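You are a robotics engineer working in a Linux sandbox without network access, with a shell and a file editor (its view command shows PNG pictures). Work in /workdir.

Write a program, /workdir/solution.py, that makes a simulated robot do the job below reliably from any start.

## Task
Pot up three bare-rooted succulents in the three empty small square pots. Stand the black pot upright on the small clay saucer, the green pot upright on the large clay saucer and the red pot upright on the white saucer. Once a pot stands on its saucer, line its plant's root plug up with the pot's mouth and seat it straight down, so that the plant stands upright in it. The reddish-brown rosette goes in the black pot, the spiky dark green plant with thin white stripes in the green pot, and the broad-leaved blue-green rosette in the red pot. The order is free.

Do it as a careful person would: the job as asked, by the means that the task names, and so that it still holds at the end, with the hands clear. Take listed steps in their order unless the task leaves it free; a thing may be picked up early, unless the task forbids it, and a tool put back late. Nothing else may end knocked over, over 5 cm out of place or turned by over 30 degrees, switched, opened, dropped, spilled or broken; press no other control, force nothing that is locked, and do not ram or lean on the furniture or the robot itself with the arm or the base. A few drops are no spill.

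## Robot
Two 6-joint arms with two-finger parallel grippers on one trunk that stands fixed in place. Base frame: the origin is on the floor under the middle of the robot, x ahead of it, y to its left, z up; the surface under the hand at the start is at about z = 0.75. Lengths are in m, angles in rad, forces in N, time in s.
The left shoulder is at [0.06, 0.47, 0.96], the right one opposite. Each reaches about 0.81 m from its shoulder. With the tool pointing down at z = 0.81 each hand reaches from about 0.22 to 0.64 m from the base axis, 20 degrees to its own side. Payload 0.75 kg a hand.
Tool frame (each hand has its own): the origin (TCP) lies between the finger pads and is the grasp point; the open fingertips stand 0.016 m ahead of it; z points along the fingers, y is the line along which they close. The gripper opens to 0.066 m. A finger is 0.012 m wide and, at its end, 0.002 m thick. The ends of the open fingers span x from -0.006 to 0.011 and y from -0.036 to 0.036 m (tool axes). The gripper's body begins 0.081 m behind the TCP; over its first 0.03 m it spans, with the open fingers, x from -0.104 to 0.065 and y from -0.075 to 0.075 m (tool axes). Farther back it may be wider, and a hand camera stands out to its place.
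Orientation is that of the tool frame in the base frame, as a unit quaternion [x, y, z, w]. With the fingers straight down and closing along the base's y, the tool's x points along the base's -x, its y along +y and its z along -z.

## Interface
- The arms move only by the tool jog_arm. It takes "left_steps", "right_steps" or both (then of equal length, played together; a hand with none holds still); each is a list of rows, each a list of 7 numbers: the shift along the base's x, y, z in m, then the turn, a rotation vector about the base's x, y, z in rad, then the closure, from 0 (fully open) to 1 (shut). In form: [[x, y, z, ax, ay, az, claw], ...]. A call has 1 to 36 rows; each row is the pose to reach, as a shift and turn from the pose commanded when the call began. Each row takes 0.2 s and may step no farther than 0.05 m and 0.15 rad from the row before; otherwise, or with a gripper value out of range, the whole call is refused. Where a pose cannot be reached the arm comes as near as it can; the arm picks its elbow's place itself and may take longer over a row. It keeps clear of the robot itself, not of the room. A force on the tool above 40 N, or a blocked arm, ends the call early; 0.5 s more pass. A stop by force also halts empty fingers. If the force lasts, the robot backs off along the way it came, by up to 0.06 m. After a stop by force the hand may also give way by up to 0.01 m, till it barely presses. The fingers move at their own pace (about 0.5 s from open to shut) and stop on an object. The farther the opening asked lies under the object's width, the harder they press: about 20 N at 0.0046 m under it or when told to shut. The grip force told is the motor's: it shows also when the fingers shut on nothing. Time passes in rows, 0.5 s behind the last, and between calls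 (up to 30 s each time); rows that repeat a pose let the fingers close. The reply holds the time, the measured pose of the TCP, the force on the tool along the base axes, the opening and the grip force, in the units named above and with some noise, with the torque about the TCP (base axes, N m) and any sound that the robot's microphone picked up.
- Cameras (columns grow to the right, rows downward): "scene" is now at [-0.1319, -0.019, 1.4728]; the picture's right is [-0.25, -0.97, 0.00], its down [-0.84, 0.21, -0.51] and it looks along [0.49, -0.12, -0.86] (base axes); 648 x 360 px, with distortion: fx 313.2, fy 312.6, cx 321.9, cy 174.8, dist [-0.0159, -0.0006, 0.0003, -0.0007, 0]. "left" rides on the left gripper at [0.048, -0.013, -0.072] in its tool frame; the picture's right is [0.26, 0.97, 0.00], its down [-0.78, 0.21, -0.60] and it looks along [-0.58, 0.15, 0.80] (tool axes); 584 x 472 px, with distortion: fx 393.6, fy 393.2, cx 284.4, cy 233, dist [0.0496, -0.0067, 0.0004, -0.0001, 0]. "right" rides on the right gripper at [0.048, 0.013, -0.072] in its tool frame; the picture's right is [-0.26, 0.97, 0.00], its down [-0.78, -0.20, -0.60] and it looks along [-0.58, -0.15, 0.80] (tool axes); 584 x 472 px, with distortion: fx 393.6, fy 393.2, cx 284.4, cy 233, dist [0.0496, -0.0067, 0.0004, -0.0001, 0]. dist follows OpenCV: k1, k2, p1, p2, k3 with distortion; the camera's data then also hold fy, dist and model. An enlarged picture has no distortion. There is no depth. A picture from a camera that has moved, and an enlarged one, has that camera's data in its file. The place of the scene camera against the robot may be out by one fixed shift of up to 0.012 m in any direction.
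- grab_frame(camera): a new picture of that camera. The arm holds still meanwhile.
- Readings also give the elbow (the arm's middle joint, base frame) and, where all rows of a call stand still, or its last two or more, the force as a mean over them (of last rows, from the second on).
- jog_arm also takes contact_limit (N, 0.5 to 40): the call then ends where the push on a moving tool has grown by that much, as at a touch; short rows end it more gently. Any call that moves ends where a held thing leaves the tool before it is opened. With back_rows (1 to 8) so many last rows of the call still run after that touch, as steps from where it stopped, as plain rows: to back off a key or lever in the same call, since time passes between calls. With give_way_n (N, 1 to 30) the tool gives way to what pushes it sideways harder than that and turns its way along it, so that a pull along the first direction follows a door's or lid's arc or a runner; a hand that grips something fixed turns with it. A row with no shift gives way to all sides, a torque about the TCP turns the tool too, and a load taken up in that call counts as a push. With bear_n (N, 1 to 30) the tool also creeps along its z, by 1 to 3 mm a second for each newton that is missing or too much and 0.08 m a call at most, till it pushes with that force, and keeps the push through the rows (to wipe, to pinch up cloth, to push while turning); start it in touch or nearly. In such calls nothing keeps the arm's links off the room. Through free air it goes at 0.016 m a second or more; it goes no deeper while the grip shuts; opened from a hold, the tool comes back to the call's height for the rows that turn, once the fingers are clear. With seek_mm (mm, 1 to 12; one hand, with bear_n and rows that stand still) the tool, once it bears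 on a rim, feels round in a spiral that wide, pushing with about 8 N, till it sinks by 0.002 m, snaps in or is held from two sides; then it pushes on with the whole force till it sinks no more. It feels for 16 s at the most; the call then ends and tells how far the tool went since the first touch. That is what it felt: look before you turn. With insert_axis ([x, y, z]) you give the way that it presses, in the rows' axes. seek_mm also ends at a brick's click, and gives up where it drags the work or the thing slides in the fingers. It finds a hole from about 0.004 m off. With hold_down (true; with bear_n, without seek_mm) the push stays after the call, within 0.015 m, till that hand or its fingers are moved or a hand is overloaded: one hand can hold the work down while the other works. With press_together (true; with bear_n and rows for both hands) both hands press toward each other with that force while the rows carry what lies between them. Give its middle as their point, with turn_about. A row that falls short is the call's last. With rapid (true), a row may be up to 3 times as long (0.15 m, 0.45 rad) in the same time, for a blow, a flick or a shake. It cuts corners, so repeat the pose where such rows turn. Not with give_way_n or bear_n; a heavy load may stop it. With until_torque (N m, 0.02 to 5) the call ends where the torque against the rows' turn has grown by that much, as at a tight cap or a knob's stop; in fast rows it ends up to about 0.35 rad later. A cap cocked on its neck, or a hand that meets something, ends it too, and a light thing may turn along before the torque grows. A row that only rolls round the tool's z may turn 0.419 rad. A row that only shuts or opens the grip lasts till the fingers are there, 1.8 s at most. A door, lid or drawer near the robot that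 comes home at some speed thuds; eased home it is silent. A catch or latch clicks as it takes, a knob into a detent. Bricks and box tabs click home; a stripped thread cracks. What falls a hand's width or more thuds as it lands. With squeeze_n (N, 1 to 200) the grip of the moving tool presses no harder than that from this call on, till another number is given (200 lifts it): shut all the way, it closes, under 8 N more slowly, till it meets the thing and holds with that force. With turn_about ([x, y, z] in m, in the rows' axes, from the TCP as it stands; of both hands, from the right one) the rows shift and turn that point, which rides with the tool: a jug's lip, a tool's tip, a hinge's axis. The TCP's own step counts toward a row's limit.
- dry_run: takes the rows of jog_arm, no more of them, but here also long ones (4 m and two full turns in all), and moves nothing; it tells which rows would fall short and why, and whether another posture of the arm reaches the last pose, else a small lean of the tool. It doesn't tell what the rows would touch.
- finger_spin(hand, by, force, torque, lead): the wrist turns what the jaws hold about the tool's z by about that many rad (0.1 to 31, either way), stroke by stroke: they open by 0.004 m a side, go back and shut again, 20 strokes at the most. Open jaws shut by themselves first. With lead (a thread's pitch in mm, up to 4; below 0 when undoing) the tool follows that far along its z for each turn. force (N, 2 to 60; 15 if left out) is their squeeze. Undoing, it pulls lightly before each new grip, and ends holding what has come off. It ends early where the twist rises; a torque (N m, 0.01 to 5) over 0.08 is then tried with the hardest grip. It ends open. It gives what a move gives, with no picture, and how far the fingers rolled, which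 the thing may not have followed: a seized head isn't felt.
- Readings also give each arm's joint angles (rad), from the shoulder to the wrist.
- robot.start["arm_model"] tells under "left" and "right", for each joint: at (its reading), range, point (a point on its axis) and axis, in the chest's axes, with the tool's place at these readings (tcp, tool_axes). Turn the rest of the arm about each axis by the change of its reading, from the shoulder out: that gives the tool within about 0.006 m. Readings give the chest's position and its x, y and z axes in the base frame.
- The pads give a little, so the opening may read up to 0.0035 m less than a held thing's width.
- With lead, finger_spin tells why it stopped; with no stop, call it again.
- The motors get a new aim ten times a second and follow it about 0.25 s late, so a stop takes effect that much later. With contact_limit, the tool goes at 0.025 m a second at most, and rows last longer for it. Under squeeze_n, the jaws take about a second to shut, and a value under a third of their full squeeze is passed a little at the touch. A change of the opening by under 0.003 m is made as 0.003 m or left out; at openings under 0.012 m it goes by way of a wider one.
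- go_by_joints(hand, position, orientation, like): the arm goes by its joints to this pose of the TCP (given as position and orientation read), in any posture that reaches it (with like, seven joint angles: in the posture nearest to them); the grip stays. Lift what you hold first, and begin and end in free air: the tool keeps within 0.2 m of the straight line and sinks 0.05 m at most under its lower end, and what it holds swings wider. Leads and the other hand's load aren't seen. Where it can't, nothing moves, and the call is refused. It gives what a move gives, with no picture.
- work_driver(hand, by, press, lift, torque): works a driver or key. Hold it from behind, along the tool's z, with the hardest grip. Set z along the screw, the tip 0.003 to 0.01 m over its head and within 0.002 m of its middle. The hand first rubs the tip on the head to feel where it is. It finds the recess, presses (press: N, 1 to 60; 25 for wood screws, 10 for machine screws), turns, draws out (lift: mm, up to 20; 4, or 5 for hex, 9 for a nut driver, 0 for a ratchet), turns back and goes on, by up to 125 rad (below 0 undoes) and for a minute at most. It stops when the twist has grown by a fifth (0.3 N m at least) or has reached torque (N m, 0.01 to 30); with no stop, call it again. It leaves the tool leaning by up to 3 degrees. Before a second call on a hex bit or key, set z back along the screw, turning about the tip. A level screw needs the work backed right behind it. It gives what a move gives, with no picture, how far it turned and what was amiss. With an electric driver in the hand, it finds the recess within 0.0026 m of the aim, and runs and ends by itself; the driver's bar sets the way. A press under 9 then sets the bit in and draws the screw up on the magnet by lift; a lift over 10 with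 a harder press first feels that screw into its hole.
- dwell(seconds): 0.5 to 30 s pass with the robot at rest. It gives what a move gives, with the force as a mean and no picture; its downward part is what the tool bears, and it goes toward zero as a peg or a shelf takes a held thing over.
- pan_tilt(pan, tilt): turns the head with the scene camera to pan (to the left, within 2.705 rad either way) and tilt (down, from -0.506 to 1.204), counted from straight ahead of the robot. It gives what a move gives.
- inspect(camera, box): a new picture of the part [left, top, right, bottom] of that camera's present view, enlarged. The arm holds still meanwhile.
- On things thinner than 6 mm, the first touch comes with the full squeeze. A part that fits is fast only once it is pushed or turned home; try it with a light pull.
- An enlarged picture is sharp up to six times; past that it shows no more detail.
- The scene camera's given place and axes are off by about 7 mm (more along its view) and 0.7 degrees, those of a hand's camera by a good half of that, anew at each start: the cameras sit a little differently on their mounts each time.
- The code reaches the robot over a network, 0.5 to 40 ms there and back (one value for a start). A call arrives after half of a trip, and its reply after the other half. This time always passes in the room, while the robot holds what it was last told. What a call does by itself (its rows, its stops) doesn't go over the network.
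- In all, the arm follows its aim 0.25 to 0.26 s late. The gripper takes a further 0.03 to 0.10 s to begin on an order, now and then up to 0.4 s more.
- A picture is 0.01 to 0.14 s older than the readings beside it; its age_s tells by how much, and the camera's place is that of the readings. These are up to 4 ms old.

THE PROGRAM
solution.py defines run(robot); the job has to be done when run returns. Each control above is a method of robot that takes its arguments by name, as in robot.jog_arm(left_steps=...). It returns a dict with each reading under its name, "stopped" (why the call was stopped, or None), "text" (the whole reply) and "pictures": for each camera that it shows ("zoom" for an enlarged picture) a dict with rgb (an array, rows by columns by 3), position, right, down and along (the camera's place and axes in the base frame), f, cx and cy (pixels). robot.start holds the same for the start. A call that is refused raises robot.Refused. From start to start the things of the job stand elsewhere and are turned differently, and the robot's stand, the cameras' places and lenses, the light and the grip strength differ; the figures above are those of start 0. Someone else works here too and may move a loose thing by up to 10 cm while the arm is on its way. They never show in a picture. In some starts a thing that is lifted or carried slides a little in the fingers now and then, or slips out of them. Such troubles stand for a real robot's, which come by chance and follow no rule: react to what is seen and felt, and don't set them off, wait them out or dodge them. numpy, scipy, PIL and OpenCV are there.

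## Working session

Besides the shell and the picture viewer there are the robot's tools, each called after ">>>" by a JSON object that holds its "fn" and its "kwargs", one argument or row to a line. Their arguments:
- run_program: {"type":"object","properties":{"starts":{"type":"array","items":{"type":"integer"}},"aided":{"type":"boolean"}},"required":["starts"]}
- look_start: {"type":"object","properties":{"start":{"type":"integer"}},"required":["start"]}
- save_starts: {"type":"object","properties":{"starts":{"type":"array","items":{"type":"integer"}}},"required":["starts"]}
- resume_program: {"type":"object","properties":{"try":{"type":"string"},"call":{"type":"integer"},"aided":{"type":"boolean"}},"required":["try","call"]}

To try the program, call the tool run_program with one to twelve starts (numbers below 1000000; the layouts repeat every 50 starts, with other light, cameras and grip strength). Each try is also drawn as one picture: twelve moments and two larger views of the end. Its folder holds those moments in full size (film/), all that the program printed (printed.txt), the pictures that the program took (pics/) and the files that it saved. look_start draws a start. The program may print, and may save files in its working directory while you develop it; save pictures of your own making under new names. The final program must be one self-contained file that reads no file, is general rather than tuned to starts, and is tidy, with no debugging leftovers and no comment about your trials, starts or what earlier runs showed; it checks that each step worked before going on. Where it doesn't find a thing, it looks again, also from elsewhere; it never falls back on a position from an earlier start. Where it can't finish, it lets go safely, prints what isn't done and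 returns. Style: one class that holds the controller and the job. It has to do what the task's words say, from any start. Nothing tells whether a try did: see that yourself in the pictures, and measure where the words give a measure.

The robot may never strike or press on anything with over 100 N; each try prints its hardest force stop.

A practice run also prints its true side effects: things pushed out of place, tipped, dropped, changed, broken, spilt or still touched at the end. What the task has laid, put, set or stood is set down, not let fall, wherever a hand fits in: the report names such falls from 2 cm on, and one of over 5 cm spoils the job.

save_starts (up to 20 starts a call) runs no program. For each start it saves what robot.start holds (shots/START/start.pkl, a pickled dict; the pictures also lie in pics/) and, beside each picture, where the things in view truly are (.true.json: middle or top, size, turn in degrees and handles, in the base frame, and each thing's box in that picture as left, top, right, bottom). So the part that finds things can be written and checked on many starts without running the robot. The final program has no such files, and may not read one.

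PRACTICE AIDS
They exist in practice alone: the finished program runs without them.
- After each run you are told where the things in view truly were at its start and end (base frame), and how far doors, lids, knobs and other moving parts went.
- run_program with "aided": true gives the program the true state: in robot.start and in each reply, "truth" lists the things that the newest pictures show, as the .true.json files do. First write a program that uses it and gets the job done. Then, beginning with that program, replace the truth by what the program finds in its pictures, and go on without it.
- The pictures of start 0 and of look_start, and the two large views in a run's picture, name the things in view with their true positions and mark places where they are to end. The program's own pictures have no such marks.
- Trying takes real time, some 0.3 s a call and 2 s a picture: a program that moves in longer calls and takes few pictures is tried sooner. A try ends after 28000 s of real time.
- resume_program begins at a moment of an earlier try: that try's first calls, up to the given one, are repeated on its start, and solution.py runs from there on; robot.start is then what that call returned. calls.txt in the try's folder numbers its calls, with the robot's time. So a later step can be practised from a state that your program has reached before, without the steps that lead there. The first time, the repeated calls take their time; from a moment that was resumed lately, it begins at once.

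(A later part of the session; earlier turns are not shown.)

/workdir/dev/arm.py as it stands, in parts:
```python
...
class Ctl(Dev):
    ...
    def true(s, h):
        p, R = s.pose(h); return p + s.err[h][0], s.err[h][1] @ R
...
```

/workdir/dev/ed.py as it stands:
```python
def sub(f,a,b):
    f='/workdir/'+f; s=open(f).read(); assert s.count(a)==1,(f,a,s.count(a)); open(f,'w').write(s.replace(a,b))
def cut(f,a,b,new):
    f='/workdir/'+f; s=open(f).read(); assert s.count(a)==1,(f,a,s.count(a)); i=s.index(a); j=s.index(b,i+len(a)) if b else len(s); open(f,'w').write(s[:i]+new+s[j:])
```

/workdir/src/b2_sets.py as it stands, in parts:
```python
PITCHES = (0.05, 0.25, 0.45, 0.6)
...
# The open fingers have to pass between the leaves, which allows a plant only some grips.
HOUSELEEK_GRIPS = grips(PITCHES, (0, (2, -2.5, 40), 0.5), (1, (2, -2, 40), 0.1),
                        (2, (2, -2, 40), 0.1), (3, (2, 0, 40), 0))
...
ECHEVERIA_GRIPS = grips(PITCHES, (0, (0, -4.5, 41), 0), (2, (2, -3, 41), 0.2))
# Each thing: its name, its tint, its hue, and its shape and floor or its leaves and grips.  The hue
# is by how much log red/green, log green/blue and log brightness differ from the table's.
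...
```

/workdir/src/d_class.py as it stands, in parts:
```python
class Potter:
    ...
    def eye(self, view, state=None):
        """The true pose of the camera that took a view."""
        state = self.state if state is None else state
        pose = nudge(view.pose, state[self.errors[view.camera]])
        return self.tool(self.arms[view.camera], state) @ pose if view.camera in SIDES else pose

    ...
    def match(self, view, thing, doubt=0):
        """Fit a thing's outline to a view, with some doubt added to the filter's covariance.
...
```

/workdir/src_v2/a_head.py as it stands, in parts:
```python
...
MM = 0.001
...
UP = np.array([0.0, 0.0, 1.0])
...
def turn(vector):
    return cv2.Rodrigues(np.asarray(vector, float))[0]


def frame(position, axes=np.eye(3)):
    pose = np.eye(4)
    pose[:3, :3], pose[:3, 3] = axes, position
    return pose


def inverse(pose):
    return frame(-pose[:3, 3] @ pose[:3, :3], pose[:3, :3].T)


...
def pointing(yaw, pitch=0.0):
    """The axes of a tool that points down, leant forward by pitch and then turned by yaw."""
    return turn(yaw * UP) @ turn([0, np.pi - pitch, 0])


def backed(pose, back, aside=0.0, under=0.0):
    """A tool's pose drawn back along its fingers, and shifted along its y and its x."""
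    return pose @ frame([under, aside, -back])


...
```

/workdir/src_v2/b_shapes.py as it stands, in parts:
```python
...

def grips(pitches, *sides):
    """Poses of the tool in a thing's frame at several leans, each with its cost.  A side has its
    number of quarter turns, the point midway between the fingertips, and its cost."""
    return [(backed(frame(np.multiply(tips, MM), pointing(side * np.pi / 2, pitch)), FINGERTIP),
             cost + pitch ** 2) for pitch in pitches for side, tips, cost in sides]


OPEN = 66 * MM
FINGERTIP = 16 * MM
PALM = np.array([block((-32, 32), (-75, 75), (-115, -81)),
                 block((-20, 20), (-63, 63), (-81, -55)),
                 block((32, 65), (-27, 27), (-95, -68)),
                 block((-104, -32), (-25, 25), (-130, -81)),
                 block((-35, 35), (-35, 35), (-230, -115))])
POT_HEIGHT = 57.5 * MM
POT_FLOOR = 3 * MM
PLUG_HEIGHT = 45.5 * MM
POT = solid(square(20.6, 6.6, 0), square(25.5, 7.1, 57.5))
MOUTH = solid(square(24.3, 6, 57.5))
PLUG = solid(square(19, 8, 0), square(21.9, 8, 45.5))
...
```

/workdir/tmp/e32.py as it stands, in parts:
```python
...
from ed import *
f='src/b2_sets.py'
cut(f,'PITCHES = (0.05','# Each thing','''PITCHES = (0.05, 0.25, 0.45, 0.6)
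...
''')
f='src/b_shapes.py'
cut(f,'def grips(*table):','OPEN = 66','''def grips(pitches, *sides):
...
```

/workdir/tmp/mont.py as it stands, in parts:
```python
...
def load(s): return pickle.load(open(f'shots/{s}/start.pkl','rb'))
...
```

```bash
cd /workdir && cat dev/hooks.py dev/x4.py dev/mk.py dev/snap.py dev/snaptest.py dev/replay.py dev/lg.py dev/tr.py tmp/t20.py tmp/t11.py; ls runs | tail -60 | tr '\n' ' '
```

```text
import pickle
TRUE = {'small clay saucer': 'plant saucer', 'large clay saucer': 'clay saucer', 'white saucer': 'white saucer', 'black pot': 'red houseleek nursery pot',
        'green pot': 'zebra haworthia nursery pot', 'red pot': 'blue echeveria nursery pot', 'reddish rosette': 'red houseleek', 'spiky plant': 'zebra haworthia', 'blue-green rosette': 'blue echeveria'}
OFF = {'red houseleek': (-.0015, .0015), 'zebra haworthia': (-.002, .0006), 'blue echeveria': (-.0024, .0043)}
def true_pose(t):
    R = turn(np.radians(t['yaw'])*UP)
    return frame(np.r_[t['centre'][:2], t['foot_top_z'][0]] + R @ [*OFF.get(t['name'], (0, 0)), 0], R)
class Tap:
    """records every call and reply"""
    def __init__(s, robot):
        s.robot, s.start, s.Refused, s.calls, s.truth = robot, robot.start, robot.Refused, [], {}
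        s.note(robot.start)
    def note(s, r):
        for t in r.get('truth', []):
            if 'centre' in t and t['name'] in TRUE.values(): s.truth[t['name']] = dict(t, call=len(s.calls))
    def __getattr__(s, name):
        def call(**kw):
            r = getattr(s.robot, name)(**kw); s.note(r); q = dict(r)
            if q.get('pictures'): q['pictures'] = {k: dict(p, rgb=cv2.imencode('.png', p['rgb'])[1]) for k, p in q['pictures'].items()}
            s.calls.append((name, kw, q))
            if r.get('stopped'): print('   STOP', len(s.calls), r['stopped'][:90])
            return r
        return call
    def save(s): pickle.dump((dict(s.start), s.calls), open('tap.pkl', 'wb'))
np.set_printoptions(precision=1, suppress=True, linewidth=200)
def mmdeg(t): return np.r_[t[:3]*1e3, np.degrees(t[3:])]


class Spy(Potter):
    """logs the estimate against the truth, and draws what was matched"""
    def __init__(s, robot):
        s.log = open('log.txt', 'w'); s.shots = {}; s.notes = []; Potter.__init__(s, robot)
    def say(s, *a): print(len(s.robot.calls), *a, file=s.log, flush=True)
    def err(s, t, state=None):
        tr = s.robot.truth.get(TRUE.get(t.name))
        if not tr: return ''
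        T = true_pose(tr); P = s.pose(t, state); e = P[:3, 3] - T[:3, 3]
        return '[%.1f %.1f %.1f|%.0f|t%.0f/%d]' % (*(e*1e3), np.degrees(wrap(heading(P)-heading(T), t.period)) if t.period else 0, np.degrees(lean(P)), tr['tilt'])
    def picture(s, camera, box=None):
        v = Potter.picture(s, camera, box); v.call = len(s.robot.calls)
        v.im = np.uint8(255*((np.exp(np.nan_to_num(v.colour[..., ::-1], nan=3))-12).clip(0, 255)/255)**.7).copy(); v.n = 0; return v
    def match(s, v, t, *d):
        r = Potter.match(s, v, t, *d)
        if r.seen:
            s.say('   ', v.camera, v.call, t.name + '?'*len(d), r.seen, '%.2f' % r.fit, s.err(t, r.state))
            T = inverse(s.eye(v, r.state)) @ s.pose(t, r.state); sc = s.surroundings(v, t); pts = outline(sc, t, T)[0]; c = (0, 255, 255) if r.fit >= MIN_FIT else (255, 0, 255)
            for u in project(v, carry(T, pts)): cv2.circle(v.im, tuple(np.int32(u.clip(-999, 9999)*16)), 12, c, -1, cv2.LINE_AA, 4)
            v.n += 1; cv2.putText(v.im, '%d %s %d %.2f' % (v.call, t.name, r.seen, r.fit), (4, 14*v.n), 0, .45, c); cv2.imwrite('v%03d.jpg' % v.call, v.im)
        return r
    def move(s, arm, goal, step=0.028):
        d = between(s.tool(arm), goal)
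        try: Potter.move(s, arm, goal, step)
        finally: s.say('  move', arm.name, mmdeg(d)[:3], 'err', mmdeg(between(goal, s.tool(arm))), 'w %.1f' % (arm.opening*1e3))
    def grip(s, arm, claw):
        Potter.grip(s, arm, claw); s.say('GRIP', claw, '%.1f' % (arm.opening*1e3))
    def tell(s, tag, p):
        s.say(tag, p.thing.name, p.arm.name, 'cost %.2f' % p.cost, 'side %.0f pitch %.2f' % (heading(p.grip)/np.pi*2 % 4, np.pi-lean(p.grip)), 'rel yaw %.0f' % np.degrees(wrap(heading(s.pose(p.thing) @ p.grip)-bearing(p.arm.links, s.pose(p.thing)))), s.robot.truth.get(TRUE[p.thing.name]))
    def back_out(s, p): s.tell('BACKOUT', p); Potter.back_out(s, p)
    def release(s, arm, site):
        t = arm.load; s.say('RELEASE', s.robot.truth.get(TRUE[t.name])); Potter.release(s, arm, site)
    def pick(s, p): s.tell('PICK', p); Potter.pick(s, p)
    def place(s, p): s.tell('PLACE', p); Potter.place(s, p); s.tell('PLACED', p)
    def survey(s, *a):
        s.say('SURVEY'); Potter.survey(s, *a); s.say('FOUND', *[t.name + (s.err(t) if t.known else ' MISSING') for t in s.things])
def run(robot):
    robot = Tap(robot); p = Spy(robot)
    try: p.work()
    finally: robot.save()
import sys,glob
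src=''.join(open(f).read() for f in sorted(glob.glob('/workdir/src/*.py'),key=lambda f:f.replace('b2','bz').replace('b1','by')))
open('/workdir/dev/core.py','w').write(src+open('/workdir/dev/hooks.py').read())
if len(sys.argv)>1: open('/workdir/solution.py','w').write(src if sys.argv[1]=='final' else src+open('/workdir/dev/hooks.py').read()+open(sys.argv[1]).read())
import symtable,builtins,ast
text=open('/workdir/solution.py').read(); top=symtable.symtable(text,'s','exec'); have={s.get_name() for s in top.get_symbols() if s.is_assigned() or s.is_imported() or s.is_namespace()}|set(dir(builtins))
def walk(t):
    for s in t.get_symbols():
        if s.is_global() and s.is_referenced() and s.get_name() not in have: print('UNDEFINED',s.get_name(),t.get_name())
    for c in t.get_children(): walk(c)
walk(top)
tree=ast.parse(src); cls=[n for n in tree.body if isinstance(n,ast.ClassDef) and n.name=='Potter'][0]
attrs={n.name for n in cls.body if isinstance(n,ast.FunctionDef)}|{n.attr for n in ast.walk(cls) if isinstance(n,ast.Attribute) and isinstance(n.ctx,ast.Store)}
for n in ast.walk(cls):
    if isinstance(n,ast.Attribute) and isinstance(n.value,ast.Name) and n.value.id=='self' and n.attr not in attrs: print('NO ATTRIBUTE',n.attr,n.lineno)
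"""replay a run's own solution.py on its tap and save the filter before each watch: python3 dev/snap.py 'RUNS'"""
import sys,glob,pickle,os,cv2,numpy as np,copy
from multiprocessing import Pool
cv2.setNumThreads(1)
class Fake:
    class Refused(Exception): pass
    def __init__(s,st,calls): s.start,s.calls,s.i=st,calls,0
    def __getattr__(s,name):
        def call(**kw):
            n,k,r=s.calls[s.i]; s.i+=1
            assert n==name,(s.i,n,name)
            r=dict(r)
            if r.get('pictures'): r['pictures']={c:dict(p,rgb=cv2.imdecode(p['rgb'],1)) for c,p in r['pictures'].items()}
            return r
        return call
def state(p):
    return dict(state=p.state.copy(),cov=p.covariance.copy(),arms={h:(a.angles.copy(),a.opening) for h,a in p.arms.items()},
                things=[(t.base.copy(),t.known,t.held_by and t.held_by.name) for t in p.things])
def one(run):
    st,calls=pickle.load(open(run+'/tap.pkl','rb')); f=Fake(st,calls); G={}
    d='/tmp/snap/'+os.path.basename(run); os.makedirs(d,exist_ok=True); os.chdir(d)
    exec(open(run+'/solution.py').read(),G); P=G['Potter']; out=[]; w=P.watch
    G['Spy'].match=P.match; G['Tap'].save=lambda s:0
    def watch(p,arm,*things):
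        e=dict(state(p),hand=arm.name,call=f.i+1,names=[t.name for t in things],ok=False); out.append(e)
        r=w(p,arm,*things); e['ok']=True; e['after']=state(p); return r
    P.watch=watch
    try: G['run'](f)
    except Exception as e: print(run,'ended',repr(e)[:80])
    pickle.dump(out,open(run+'/snaps.pkl','wb')); return run,len(out),f.i,len(calls)
if __name__=='__main__':
    for r in Pool(2).imap(one,sorted(sum([glob.glob('/workdir/runs/'+a) for a in sys.argv[1:]],[]))): print(r,flush=True)
"""python3 dev/snaptest.py MODE RUNS : MODE fail | first | held | slide"""
import sys,glob,pickle,os,time; sys.path.insert(0,'/workdir/dev')
from core import *
import core
from multiprocessing import Pool
cv2.setNumThreads(1)
class One:
    def __init__(s,st): s.start=st
    def grab_frame(s,camera): return s.reply
def restore(p,e):
    p.state,p.covariance=e['state'].copy(),e['cov'].copy()
    for h,(a,o) in e['arms'].items(): A=p.arms[h]; A.angles,A.opening=a.copy(),o; A.fingers.layers=[(GREY,finger_parts(o))]
    for t,(b,k,h) in zip(p.things,e['things']): t.base,t.known,t.held_by=b.copy(),k,h and p.arms[h]
def one(run):
    mode=sys.argv[1]; st,calls=pickle.load(open(run+'/tap.pkl','rb')); S=pickle.load(open(run+'/snaps.pkl','rb')); rb=One(st); p=Potter(rb); out=[]
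    rng=np.random.default_rng(1); last=None
    for e in S:
        restore(p,e); arm=p.arms[e['hand']]; T=[next(t for t in p.things if t.name==n) for n in e['names']]; t=T[0]
        first=(e['names'],bool(t.held_by))!=last; last=(e['names'],bool(t.held_by))
        if mode=='fail' and e['ok'] or mode!='fail' and not e['ok']: continue
        if mode in('first','wide') and (not first or t.held_by): continue
        if mode in('held','slide') and not(t.held_by and first): continue
        r=dict(calls[e['call']-1][2]); r['pictures']={c:dict(q,rgb=cv2.imdecode(q['rgb'],1)) for c,q in r['pictures'].items()}; rb.reply=r
        rel=lambda:inverse(p.tool(arm))@p.pose(t)
        if e['ok']: restore(p,e['after']); ref=rel(); restore(p,e)
        if mode=='wide':
            p.state[arm.errors]+=rng.normal(size=6)*[.014,.014,.018,.04,.03,.03]
        if mode=='slide':
            a=rng.uniform(-.25,.25); piv=frame([0,0,.012]); t.base=shifted(piv@frame([0,0,0],turn([0,a,0]))@inverse(piv)@t.base,[rng.uniform(-.003,.003),0,rng.uniform(-.008,.008)])
        t0=time.time()
        try: p.watch(arm,*T); ok=True
        except Setback: ok=False
        d=np.zeros(6)
        if ok and e['ok']:
            now=rel(); d=between(ref,now); d[:3]=carry(now,np.array([0,0,.02]))-carry(ref,np.array([0,0,.02]))
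        nm=t.name
        if mode=='fail':
            TR={'black pot': 'red houseleek nursery pot','green pot': 'zebra haworthia nursery pot', 'red pot': 'blue echeveria nursery pot', 'reddish rosette': 'red houseleek', 'spiky plant': 'zebra haworthia', 'blue-green rosette': 'blue echeveria'}[nm]
            c=[[q['centre'] for q in calls[n][2].get('truth',[]) if q['name']==TR] for n in range(max(0,e['call']-5),e['call']+3)]; c=[q[0] for q in c if q]; nm='%.0f-'%(np.linalg.norm(np.subtract(c[0],c[-1]))*1e3)+nm
        out.append((os.path.basename(run),e['call'],nm,ok,np.linalg.norm(d[:3])*1e3,np.degrees(np.linalg.norm(d[3:])),time.time()-t0))
    return out
if __name__=='__main__':
    R=sum(Pool(2).map(one,sorted(sum([glob.glob('/workdir/runs/'+a) for a in sys.argv[2:]],[]))),[])
    d=np.array([r[4:] for r in R if r[3]]).reshape(-1,3); print(len(R),'looks',sum(not r[3] for r in R),'missed; mm/deg/s p50,90,max',*[np.round(np.percentile(d[:,k],[50,90,100]),1) for k in range(3) if len(d)])
    print('; '.join('%s %d %s %s'%(r[0][:3]+'_'+r[0][-2:],r[1],r[2][:9],'%.0fmm %.0f°'%r[4:6] if r[3] else 'MISS') for r in R if sys.argv[1]=='fail' or not r[3] or r[4]>4 or r[5]>6)[:1500])
"""python3 dev/replay.py RUN first last squeeze : writes solution.py that repeats these calls"""
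import sys,glob,pickle
run=glob.glob('/workdir/runs/'+sys.argv[1])[0]; a,b=int(sys.argv[2]),int(sys.argv[3]); sq=float(sys.argv[4])
st,calls=pickle.load(open(run+'/tap.pkl','rb'))
L=[]
for n in range(a,b+1):
    name,kw,r=calls[n-1]; kw=dict(kw)
    if 'squeeze_n' in kw: kw['squeeze_n']=sq
    L.append((n,name,kw))
open('/workdir/solution.py','w').write('import numpy as np\nL=%r\n'%L+'''
def run(robot):
    for n,name,kw in L:
        r=getattr(robot,name)(**kw)
        if name!='jog_arm': continue
        h='left' if 'left_steps' in kw else 'right'
        out='%d w%.1f f%.1f %s'%(n,r[h+'_gripper_width']*1e3,r[h+'_finger_force'],(r['stopped'] or '')[:60])
        for t in r.get('truth', []):
            if t['name'] in NAMES: out += ' | %s y%.0f t%.0f f%.0f' % (np.round(np.array(t['centre'])*1e3), t['yaw'], t['tilt'], t['foot_top_z'][0]*1e3)
        print(out)
NAMES='''+repr(sys.argv[5:] or ['blue echeveria'])+'\n')
"""compact log: python3 dev/lg.py RUN first last [what]"""
import sys,re,glob
run=glob.glob('/workdir/runs/'+sys.argv[1])[0]; a,b=int(sys.argv[2]),int(sys.argv[3]); what=sys.argv[4] if len(sys.argv)>4 else 'mv'
S={'small clay saucer':'sS','large clay saucer':'lS','white saucer':'wS','black pot':'bP','green pot':'gP','red pot':'rP','reddish rosette':'HOU','spiky plant':'HAW','blue-green rosette':'ECH','fingers':'F'}
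last=None; out=''
for l in open(run+'/log.txt'):
    m=re.match(r'(\d+) ( *)(.*)',l)
    if not m: continue
    n,ind,t=int(m[1]),len(m[2]),m[3]
    if not a<=n<=b: continue
    for k,v in S.items(): t=t.replace(k,v)
    t=re.sub(r"\{'name': '[^']*', 'centre': (\[.*?\]), 'size': \[.*?\], 'yaw': (.*?), 'tilt': (.*?), 'foot_top_z': \[(.*?),.*",r"\1 yaw \2 tilt \3 foot \4",t); t=re.sub(' +',' ',t).replace('-0.0','0').replace('0.0 ','0 ').replace('|t0/0','').replace('[ ','[')
    if ind>=4:
        if 'v' not in what: continue
        cam,k,rest=t.split(' ',2); out+=('\n%d %s%s:'%(n,cam[0],'' if int(k)==n else k) if (cam,k)!=last else ';')+' '+rest; last=(cam,k)
    elif ind==2:
        if 'm' in what: out+='\n%d '%n+t.replace('move ','').replace('left','L').replace('right','R'); last=None
    else: out+='\n%d '%n+t; last=None
print(out)
"""true poses along calls: python3 dev/tr.py RUN first last name..."""
import sys,glob,pickle,numpy as np
run=glob.glob('/workdir/runs/'+sys.argv[1])[0]; a,b=int(sys.argv[2]),int(sys.argv[3])
N={'sS':'plant saucer','lS':'clay saucer','wS':'white saucer','bP':'red houseleek nursery pot','gP':'zebra haworthia nursery pot','rP':'blue echeveria nursery pot','HOU':'red houseleek','HAW':'zebra haworthia','ECH':'blue echeveria'}
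st,calls=pickle.load(open(run+'/tap.pkl','rb'))
for n in range(a,min(b,len(calls))+1):
    name,kw,r=calls[n-1]
    if name!='jog_arm': continue
    h='left' if 'left_steps' in kw else 'right'
    out='%d %s %s w%.1f'%(n,h[0],np.round(np.array(r[h+'_position'])*1e3).astype(int),r[h+'_gripper_width']*1e3)
    for k in sys.argv[4:]:
        t=[t for t in r.get('truth',[]) if t['name']==N[k]]
        if t: t=t[0]; out+=' | %s %s y%.0f t%.0f f%.0f'%(k,np.round(np.array(t['centre'])*1e3).astype(int),t['yaw'],t['tilt'],t['foot_top_z'][0]*1e3)
    if 'sound' in r.get('text','').lower() or 'heard' in r.get('text','').lower(): out+=' SND '+[l for l in r['text'].split('\n') if 'sound' in l.lower() or 'heard' in l.lower()][0][:80]
    print(out)
"""what happens at each release: change of the support and thing by the opening and by the retreat"""
import sys,glob,pickle,re,numpy as np
N={'bP':'red houseleek nursery pot','gP':'zebra haworthia nursery pot','rP':'blue echeveria nursery pot','HOU':'red houseleek','HAW':'zebra haworthia','ECH':'blue echeveria'}
S={'black pot':'bP','green pot':'gP','red pot':'rP','reddish rosette':'HOU','spiky plant':'HAW','blue-green rosette':'ECH'}
SUP={'HOU':'bP','HAW':'gP','ECH':'rP'}
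rows=[]
for run in sorted(glob.glob('/workdir/runs/'+sys.argv[1])):
    st,calls=pickle.load(open(run+'/tap.pkl','rb')); L=open(run+'/log.txt').read().split('\n')
    def tr(n,k):
        t=[t for t in calls[n-1][2].get('truth',[]) if t['name']==N[k]]
        return np.r_[np.array(t[0]['centre'][:2])*1e3,t[0]['foot_top_z'][0]*1e3,t[0]['yaw'],t[0]['tilt']] if t else np.full(5,np.nan)
    for i,l in enumerate(L):
        m=re.match(r'(\d+) PLACED (.*?) (left|right) cost \S+ side (\d) pitch (\S+)',l)
        if not m: continue
        k=S[m[2]]; e=int(m[1]); a=[int(x.split()[0]) for x in L[:i] if ' RELEASE' in x][-1]
        o=SUP.get(k,k); f=lambda v:'%3.0f %3.0f %3.0f'%(v[0],v[1],v[3])
        g=[n for n in range(a+1,e+1) if calls[n-1][0]=='jog_arm']
        first=[int(x.split()[0]) for x in L[:i] if ' PLACE ' in x][-1]
        p0=[tr(n,o) for n in range(first,a+1) if np.isfinite(tr(n,o)[0])]
        rows.append((k,'%s %s s%s p%s w%.0f drop %2.0f tilt %2.0f | insert %s | '%(run[-2:],k,m[4],m[5],calls[a-1][2][m[3]+'_gripper_width']*1e3,tr(a,k)[2]-tr(e,k)[2],tr(a,k)[4],f(tr(a,o)-p0[0]) if k in SUP else '-')+' | '.join(f(tr(n,o)-tr(q,o)) for q,n in zip([a]+g,g))+' end tilt %.0f'%tr(e,k)[4]))
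for k in (sys.argv[2:] or N):
    for kk,r in rows:
        if kk==k: print(r)
import sys; sys.path[:0]=['dev']
from lay import *
from multiprocessing import Pool
def box(t):
    c=np.array(t['centre']); s=np.array(t['size'])/2; g=np.array(list(product(*[np.linspace(-1,1,7)]*3)))*s
    return g@turn(np.radians(t['yaw'])*UP).T+c
def one(s):
    p=layout(s)
    if not p: return '%d incomplete'%s
    out=[]; o=np.subtract(p.T['metal scoop']['centre'],[.595,.25,.771]) if 'metal scoop' in p.T else np.subtract(p.T['green echeveria']['centre'],[.705,-.231,.801]) if 'green echeveria' in p.T else np.zeros(3); o[2]=0
    others={n:box(dict(centre=o+c,size=z,yaw=y)) for n,c,z,y in (('jug',[.635,.535,.822],[.173,.12,.145],110),('tub',[.675,.035,.785],[.13,.13,.071],0),('gech',[.705,-.231,.801],[.072,.078,.096],0),('mister',[.765,.31,.85],[.1,.1,.2],0))}
    for _ in range(6):
        ready=[t for t in p.jobs if p.in_place(t.support) and not p.in_place(t)]
        pl=min(map(p.plan,ready),key=lambda q:q.cost); t=getattr(pl,'thing',None)
        if t is None: out.append('STUCK'); break
        pick=p.pose(t)@pl.grip; seat=p.seat(t)@frame([0,0,0],turn(pl.spin*UP)); place=seat@pl.grip
        room=p.room([pick,backed(pick,.03),backed(pick,.06),place],but=(t.name,t.support.name))
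        cl=min((gap([*finger_parts(OPEN),*PALM],np.vstack([carry(inverse(q),b) for q in (pick,backed(pick,.05),place)])),n) for n,b in others.items())
        el=min(wrap(joint_angles(pl.arm.links,q,pl.arm.links.zero))[2] for q in (pick,place,shifted(place,.07*UP)))
        if pl.cost>1.3 or cl[0]<.04: out.append('%s %.1f %s s%.0f p%.2f room %.0f el %.2f'%(t.name[:5],pl.cost,pl.arm.name[0],heading(pl.grip)/np.pi*2%4,np.pi-lean(pl.grip),room*1e3,el)+(' clutter %.0f %s'%(cl[0]*1e3,cl[1]) if cl[0]<.04 else ''))
        p.assume(t,seat,np.zeros(6))
    return '%d '%s+' | '.join(out)
if __name__=='__main__':
    for r in Pool(2).imap(one,range(30)):
        if len(r)>4: print(r)
012_start5 012_start9 013_start3 014_start0 014_start1 014_start2 014_start3 015_start1 015_start12 015_start8 016_start4 017_start13 017_start2 017_start9 018_start1 018_start13 018_start16 018_start17 018_start2 018_start3 018_start4 018_start8 018_start9 019_start50 019_start51 019_start52 019_start53 019_start54 019_start55 019_start56 019_start57 019_start58 019_start59 019_start60 019_start61 020_start54 021_start55 022_start54 023_start54 023_start55 023_start62 023_start63 023_start64 023_start65 023_start66 023_start67 023_start68 023_start69 023_start70 023_start71 024_start67 025_start67 026_start54 026_start55 026_start67 026_start72 026_start73 026_start74 026_start75 026_start76 
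```

```bash
cd /workdir && cat tmp/t24.py; echo ------; cat tmp/t22.py; echo -----; cat dev/lay.py; ls shots | tr '\n' ' '
```

```text
from t22 import *
for name,L,S in (('HOU',HOUSELEEK,(0,1,2,3)),('HAW',HAWORTHIA,(0,1,2,3)),('ECH',ECHEVERIA,(0,2,3))):
    P=dense(L); P=P[np.hypot(P[:,0],P[:,1])>.017]
    for side in S:
        row=''
        for pitch in (.05,.25,.45,.6,.75):
            def score(x,y):
                m=np.array([margins(P,side,pitch,x+dx,y,37) for dx in (-1.5,1.5)]); return (m[:,0].min(),m[:,1].max(),m[:,2].min())
            best=max(((score(x,y),x,y) for x in (-6,-4,-2,0,2,4,6) for y in (-4,-3,-2,0,2,3,4)),key=lambda e:min(e[0][0]-1,e[0][2]+3)+.2*e[0][0]-.05*abs(e[2])-.05*abs(e[1]))
            (a,w,c),x,y=best; row+=' | x%+d y%+d a%4.1f w%4.1f c%4.1f'%(x,y,a,w,c)
        print(name,side,row)
------
import sys; sys.path[:0]=['/workdir/dev','/workdir/tmp']
from core import *
def dense(parts):
    rng=np.random.default_rng(0); i,j=rng.integers(0,parts.shape[1],(2,120)); t=rng.uniform(0,1,(120,1))
    return np.vstack([parts.reshape(-1,3),(parts[:,i]*t+parts[:,j]*(1-t)).reshape(-1,3)])
def dist(q,half):
    """mm from points (tool frame) to the two fingers at half opening"""
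    z=q[:,2]; w=np.interp(-z,[-16,55],[5,19]); th=np.interp(-z,[-16,55],[1.3,29.8]); y=np.abs(q[:,1])
    d=np.c_[np.abs(q[:,0])-w,np.maximum(half-y,y-half-th),z-16]
    return np.where((d<0).all(1),d.max(1),np.linalg.norm(np.maximum(d,0),axis=1)).min()
def margins(P,side,pitch,x,y,z,drop=19):
    R=turn(side*np.pi/2*UP); g=grips([pitch],(side,R@[x,y,z],0))[0][0]; g0=grips([pitch],(side,R@[x,0,z],0))[0][0]
    q=carry(inverse(g),P)*1e3; a=min(dist(q+[0,0,b],33) for b in (0,10,20))
    q=carry(inverse(g0),P)*1e3; w=next((h for h in np.arange(33,20,-.5) if dist(q,h)<0),20.5)
    c=min(dist(carry(inverse(g0),P-d*MM*UP)*1e3,h) for d,h in ((drop*.5,max(w,21)+3),(drop,max(w,21)+4),(drop,29),(drop,33)))
    return a,w,c
if __name__=='__main__':
  for name,L in (('HOU',HOUSELEEK),('HAW',HAWORTHIA),('ECH',ECHEVERIA)):
    P=dense(L); P=P[np.hypot(P[:,0],P[:,1])>.017]
    for side in range(4):
        row=''
        for pitch in (.05,.25,.45,.6,.8):
            best=max(((margins(P,side,pitch,x,y,37),x,y) for x in (-9,-6,-3,0,3,6,9) for y in (-4,-2,0,2,4)),key=lambda e:min(e[0][0]-1,e[0][2]+2)+.1*e[0][0]-.05*abs(e[1]))
            (a,w,c),x,y=best; row+=' | x%+d y%+d a%4.1f w%4.1f c%4.1f'%(x,y,a,w,c)
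        print(name,side,row)
  print('now')
  for name,L,G in (('HOU',HOUSELEEK,[(1,(2,-2)),(2,(2,-2)),(3,(2,0))]),('HAW',HAWORTHIA,[(1,(0,-4)),(2,(3,-4)),(3,(0,3))]),('ECH',ECHEVERIA,[(0,(0,-4.5)),(2,(2,-3))])):
    P=dense(L); P=P[np.hypot(P[:,0],P[:,1])>.017]
    for side,t in G:
        x,y,_=turn(-side*np.pi/2*UP)@[*t,0]; print(name,side,'x%+.0f y%+.0f'%(x,y),*[' | a%4.1f w%4.1f c%4.1f'%margins(P,side,p,x,y,40) for p in (.05,.25,.45,.6)])
-----
import sys,time,json,glob; sys.path[:0]=['dev','tmp']
from core import *
class Fake:
    def __init__(s,start): s.start=start
def layout(s):
    start=pickle.load(open(f'shots/{s}/start.pkl','rb')); p=Potter(Fake(start)); T={}
    for f in glob.glob(f'shots/{s}/pics/*.true.json')+glob.glob(f'shots/{s}/*.true.json'):
        J=json.load(open(f)); J=J if isinstance(J,list) else J.get('things',J)
        for t in J:
            if 'centre' in t: T[t['name']]=t
    if any(TRUE[t.name] not in T for t in p.things): return None
    for t in p.things: p.assume(t,true_pose(T[TRUE[t.name]]),np.zeros(6))
    p.T=T; return p
0 1 10 11 12 13 14 15 16 17 18 19 2 20 21 22 23 24 25 26 27 28 29 3 4 5 6 7 8 9 
```

```bash
cd /workdir && cat > tmp/e1.py <<'EOF'
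import sys; sys.path.insert(0,'dev')
from ed import *
sub('src/a_head.py','''def inverse(pose):''','''def upright(position, yaw):
    return frame(position, turn(yaw * UP))


def spun(pose, angle):
    """A pose turned about its own z."""
    return pose @ upright([0, 0, 0], angle)


def inverse(pose):''')
cut('src/b_shapes.py','def grips(','OPEN = 66','''def grips(pitches, *sides):
    """Poses of the tool in a thing's frame at several leans, each with its cost.  A side has its
    number of quarter turns, the place of the fingertips (ahead, to the left, up) and its cost."""
    return [(spun(np.eye(4), side * np.pi / 2)
             @ backed(frame(np.multiply(tips, MM), pointing(0, pitch)), FINGERTIP),
             cost + pitch ** 2) for pitch in pitches for side, tips, cost in sides]


def stances(thing, spot, tilt):
    """The poses in which a thing may rest at this tilt, with its middle over a spot."""
    yaws = np.arange(0, 2 * np.pi if tilt else thing.period or 0.1, np.pi / 8)
    rolls = np.arange(0, thing.period if tilt else 0.1, np.pi / 4 if thing.leafy else np.pi / 2)
    turns = [turn(yaw * UP) @ turn([0, tilt, 0]) @ turn(roll * UP)
             for yaw, roll in product(yaws, rolls)]
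    return [frame(spot - [*axes[:2] @ thing.middle, (thing.points @ axes[2]).min()], axes)
            for axes in turns]


''')
cut('src/b2_sets.py','HOUSELEEK_GRIPS =','# Each thing','''HOUSELEEK_GRIPS = grips(PITCHES, (0, (5, -2, 37), 1), (1, (4, -2, 37), 0.1),
                        (2, (-2, 2.5, 37), 0.1), (3, (0, 1.5, 37), 0))
HAWORTHIA_GRIPS = grips((0.45, 0.6, 0.75), (0, (-1, -4, 37), 1.5), (1, (-5, 0, 37), 0),
                        (2, (-1, 4, 37), 1.5), (3, (-6, 1, 37), 0))
ECHEVERIA_GRIPS = grips(PITCHES, (0, (5, -4, 37), 0), (2, (-5, 2, 37), 0.1))
''')
EOF
python3 tmp/e1.py && python3 - <<'EOF'
import glob,re,collections,json,numpy as np
# fit statistics of scene close-ups and overview for true matches
D=collections.defaultdict(list)
for run in glob.glob('/workdir/runs/019*')+glob.glob('/workdir/runs/026*'):
    for l in open(run+'/log.txt'):
        m=re.match(r'(\d+) +scene (\d+) (.*?) (\d+) (\d\.\d\d) \[(\S+) (\S+) (\S+)\|(\S+)\|',l)
        if m:
            e=np.hypot(float(m[6]),float(m[7])); D[m[3],'true' if e<25 and abs(float(m[9]))<15 else 'false'].append(float(m[5]))
for k in sorted(D): print(k,len(D[k]),np.round(np.percentile(D[k],[0,5,25,50,75,95,100]),2))
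X=collections.defaultdict(list)
for s in range(30):
    T={}
    for f in glob.glob(f'/workdir/shots/{s}/pics/*.true.json')+glob.glob(f'/workdir/shots/{s}/*.true.json'):
        J=json.load(open(f)); J=J if isinstance(J,list) else J.get('things',J)
        for t in J:
            if 'centre' in t: T[t['name']]=t
    for k,t in T.items(): X[k].append(t['centre'])
for k,v in X.items(): print(k,len(v),np.round(np.min(v,0),3),np.round(np.max(v,0),3))
EOF
```

```text
('black pot', 'false') 18 [0.08 0.11 0.18 0.22 0.24 0.28 0.29]
('black pot', 'true') 197 [0.54 0.65 0.76 0.85 0.91 0.97 0.99]
('blue-green rosette', 'false') 100 [0.02 0.13 0.18 0.28 0.33 0.37 0.39]
('blue-green rosette', 'true') 182 [0.2  0.39 0.69 0.77 0.81 0.85 0.93]
('green pot', 'false') 12 [0.   0.   0.23 0.3  0.35 0.4  0.46]
('green pot', 'true') 201 [0.27 0.76 0.83 0.89 0.94 0.99 1.  ]
('large clay saucer', 'false') 2 [0.12 0.12 0.13 0.14 0.14 0.15 0.15]
('large clay saucer', 'true') 199 [0.57 0.82 0.91 0.95 0.98 1.   1.  ]
('red pot', 'false') 15 [0.   0.   0.11 0.28 0.52 0.55 0.55]
('red pot', 'true') 198 [0.28 0.73 0.82 0.89 0.94 0.98 1.  ]
('reddish rosette', 'false') 31 [0.06 0.07 0.09 0.12 0.16 0.39 0.41]
('reddish rosette', 'true') 184 [0.3  0.58 0.71 0.78 0.84 0.91 0.96]
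('small clay saucer', 'false') 3 [0.14 0.14 0.16 0.17 0.2  0.22 0.22]
('small clay saucer', 'true') 196 [0.74 0.84 0.93 0.98 1.   1.   1.  ]
('spiky plant', 'false') 23 [0.04 0.06 0.24 0.29 0.34 0.4  0.42]
('spiky plant', 'true') 195 [0.21 0.4  0.65 0.72 0.84 0.93 0.95]
('white saucer', 'false') 40 [0.05 0.12 0.13 0.17 0.2  0.21 0.23]
('white saucer', 'true') 191 [0.55 0.67 0.73 0.79 0.86 0.99 1.  ]
red houseleek nursery pot 30 [0.245 0.064 0.779] [0.435 0.324 0.779]
zebra haworthia nursery pot 30 [ 0.246 -0.228  0.779] [0.396 0.009 0.779]
blue echeveria nursery pot 30 [ 0.245 -0.464  0.779] [ 0.505 -0.232  0.779]
red houseleek 30 [0.241 0.161 0.793] [0.5   0.421 0.793]
zebra haworthia 30 [ 0.25  -0.037  0.803] [0.379 0.108 0.803]
blue echeveria 30 [ 0.247 -0.329  0.797] [ 0.369 -0.103  0.797]
plant saucer 30 [0.388 0.098 0.76 ] [0.521 0.34  0.76 ]
white saucer 28 [ 0.395 -0.403  0.761] [ 0.563 -0.149  0.761]
clay saucer 30 [ 0.42  -0.107  0.764] [0.551 0.062 0.764]
metal scoop 19 [0.545 0.2   0.771] [0.645 0.3   0.771]
green echeveria 8 [ 0.655 -0.281  0.801] [ 0.755 -0.181  0.801]
green echeveria nursery pot 3 [ 0.658 -0.279  0.779] [ 0.659 -0.179  0.779]
potting mix tub 4 [0.625 0.035 0.785] [0.675 0.085 0.785]
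coral cactus 1 [ 0.678 -0.489  0.772] [ 0.678 -0.489  0.772]
spoon 1 [0.622 0.3   0.759] [0.622 0.3   0.759]
```

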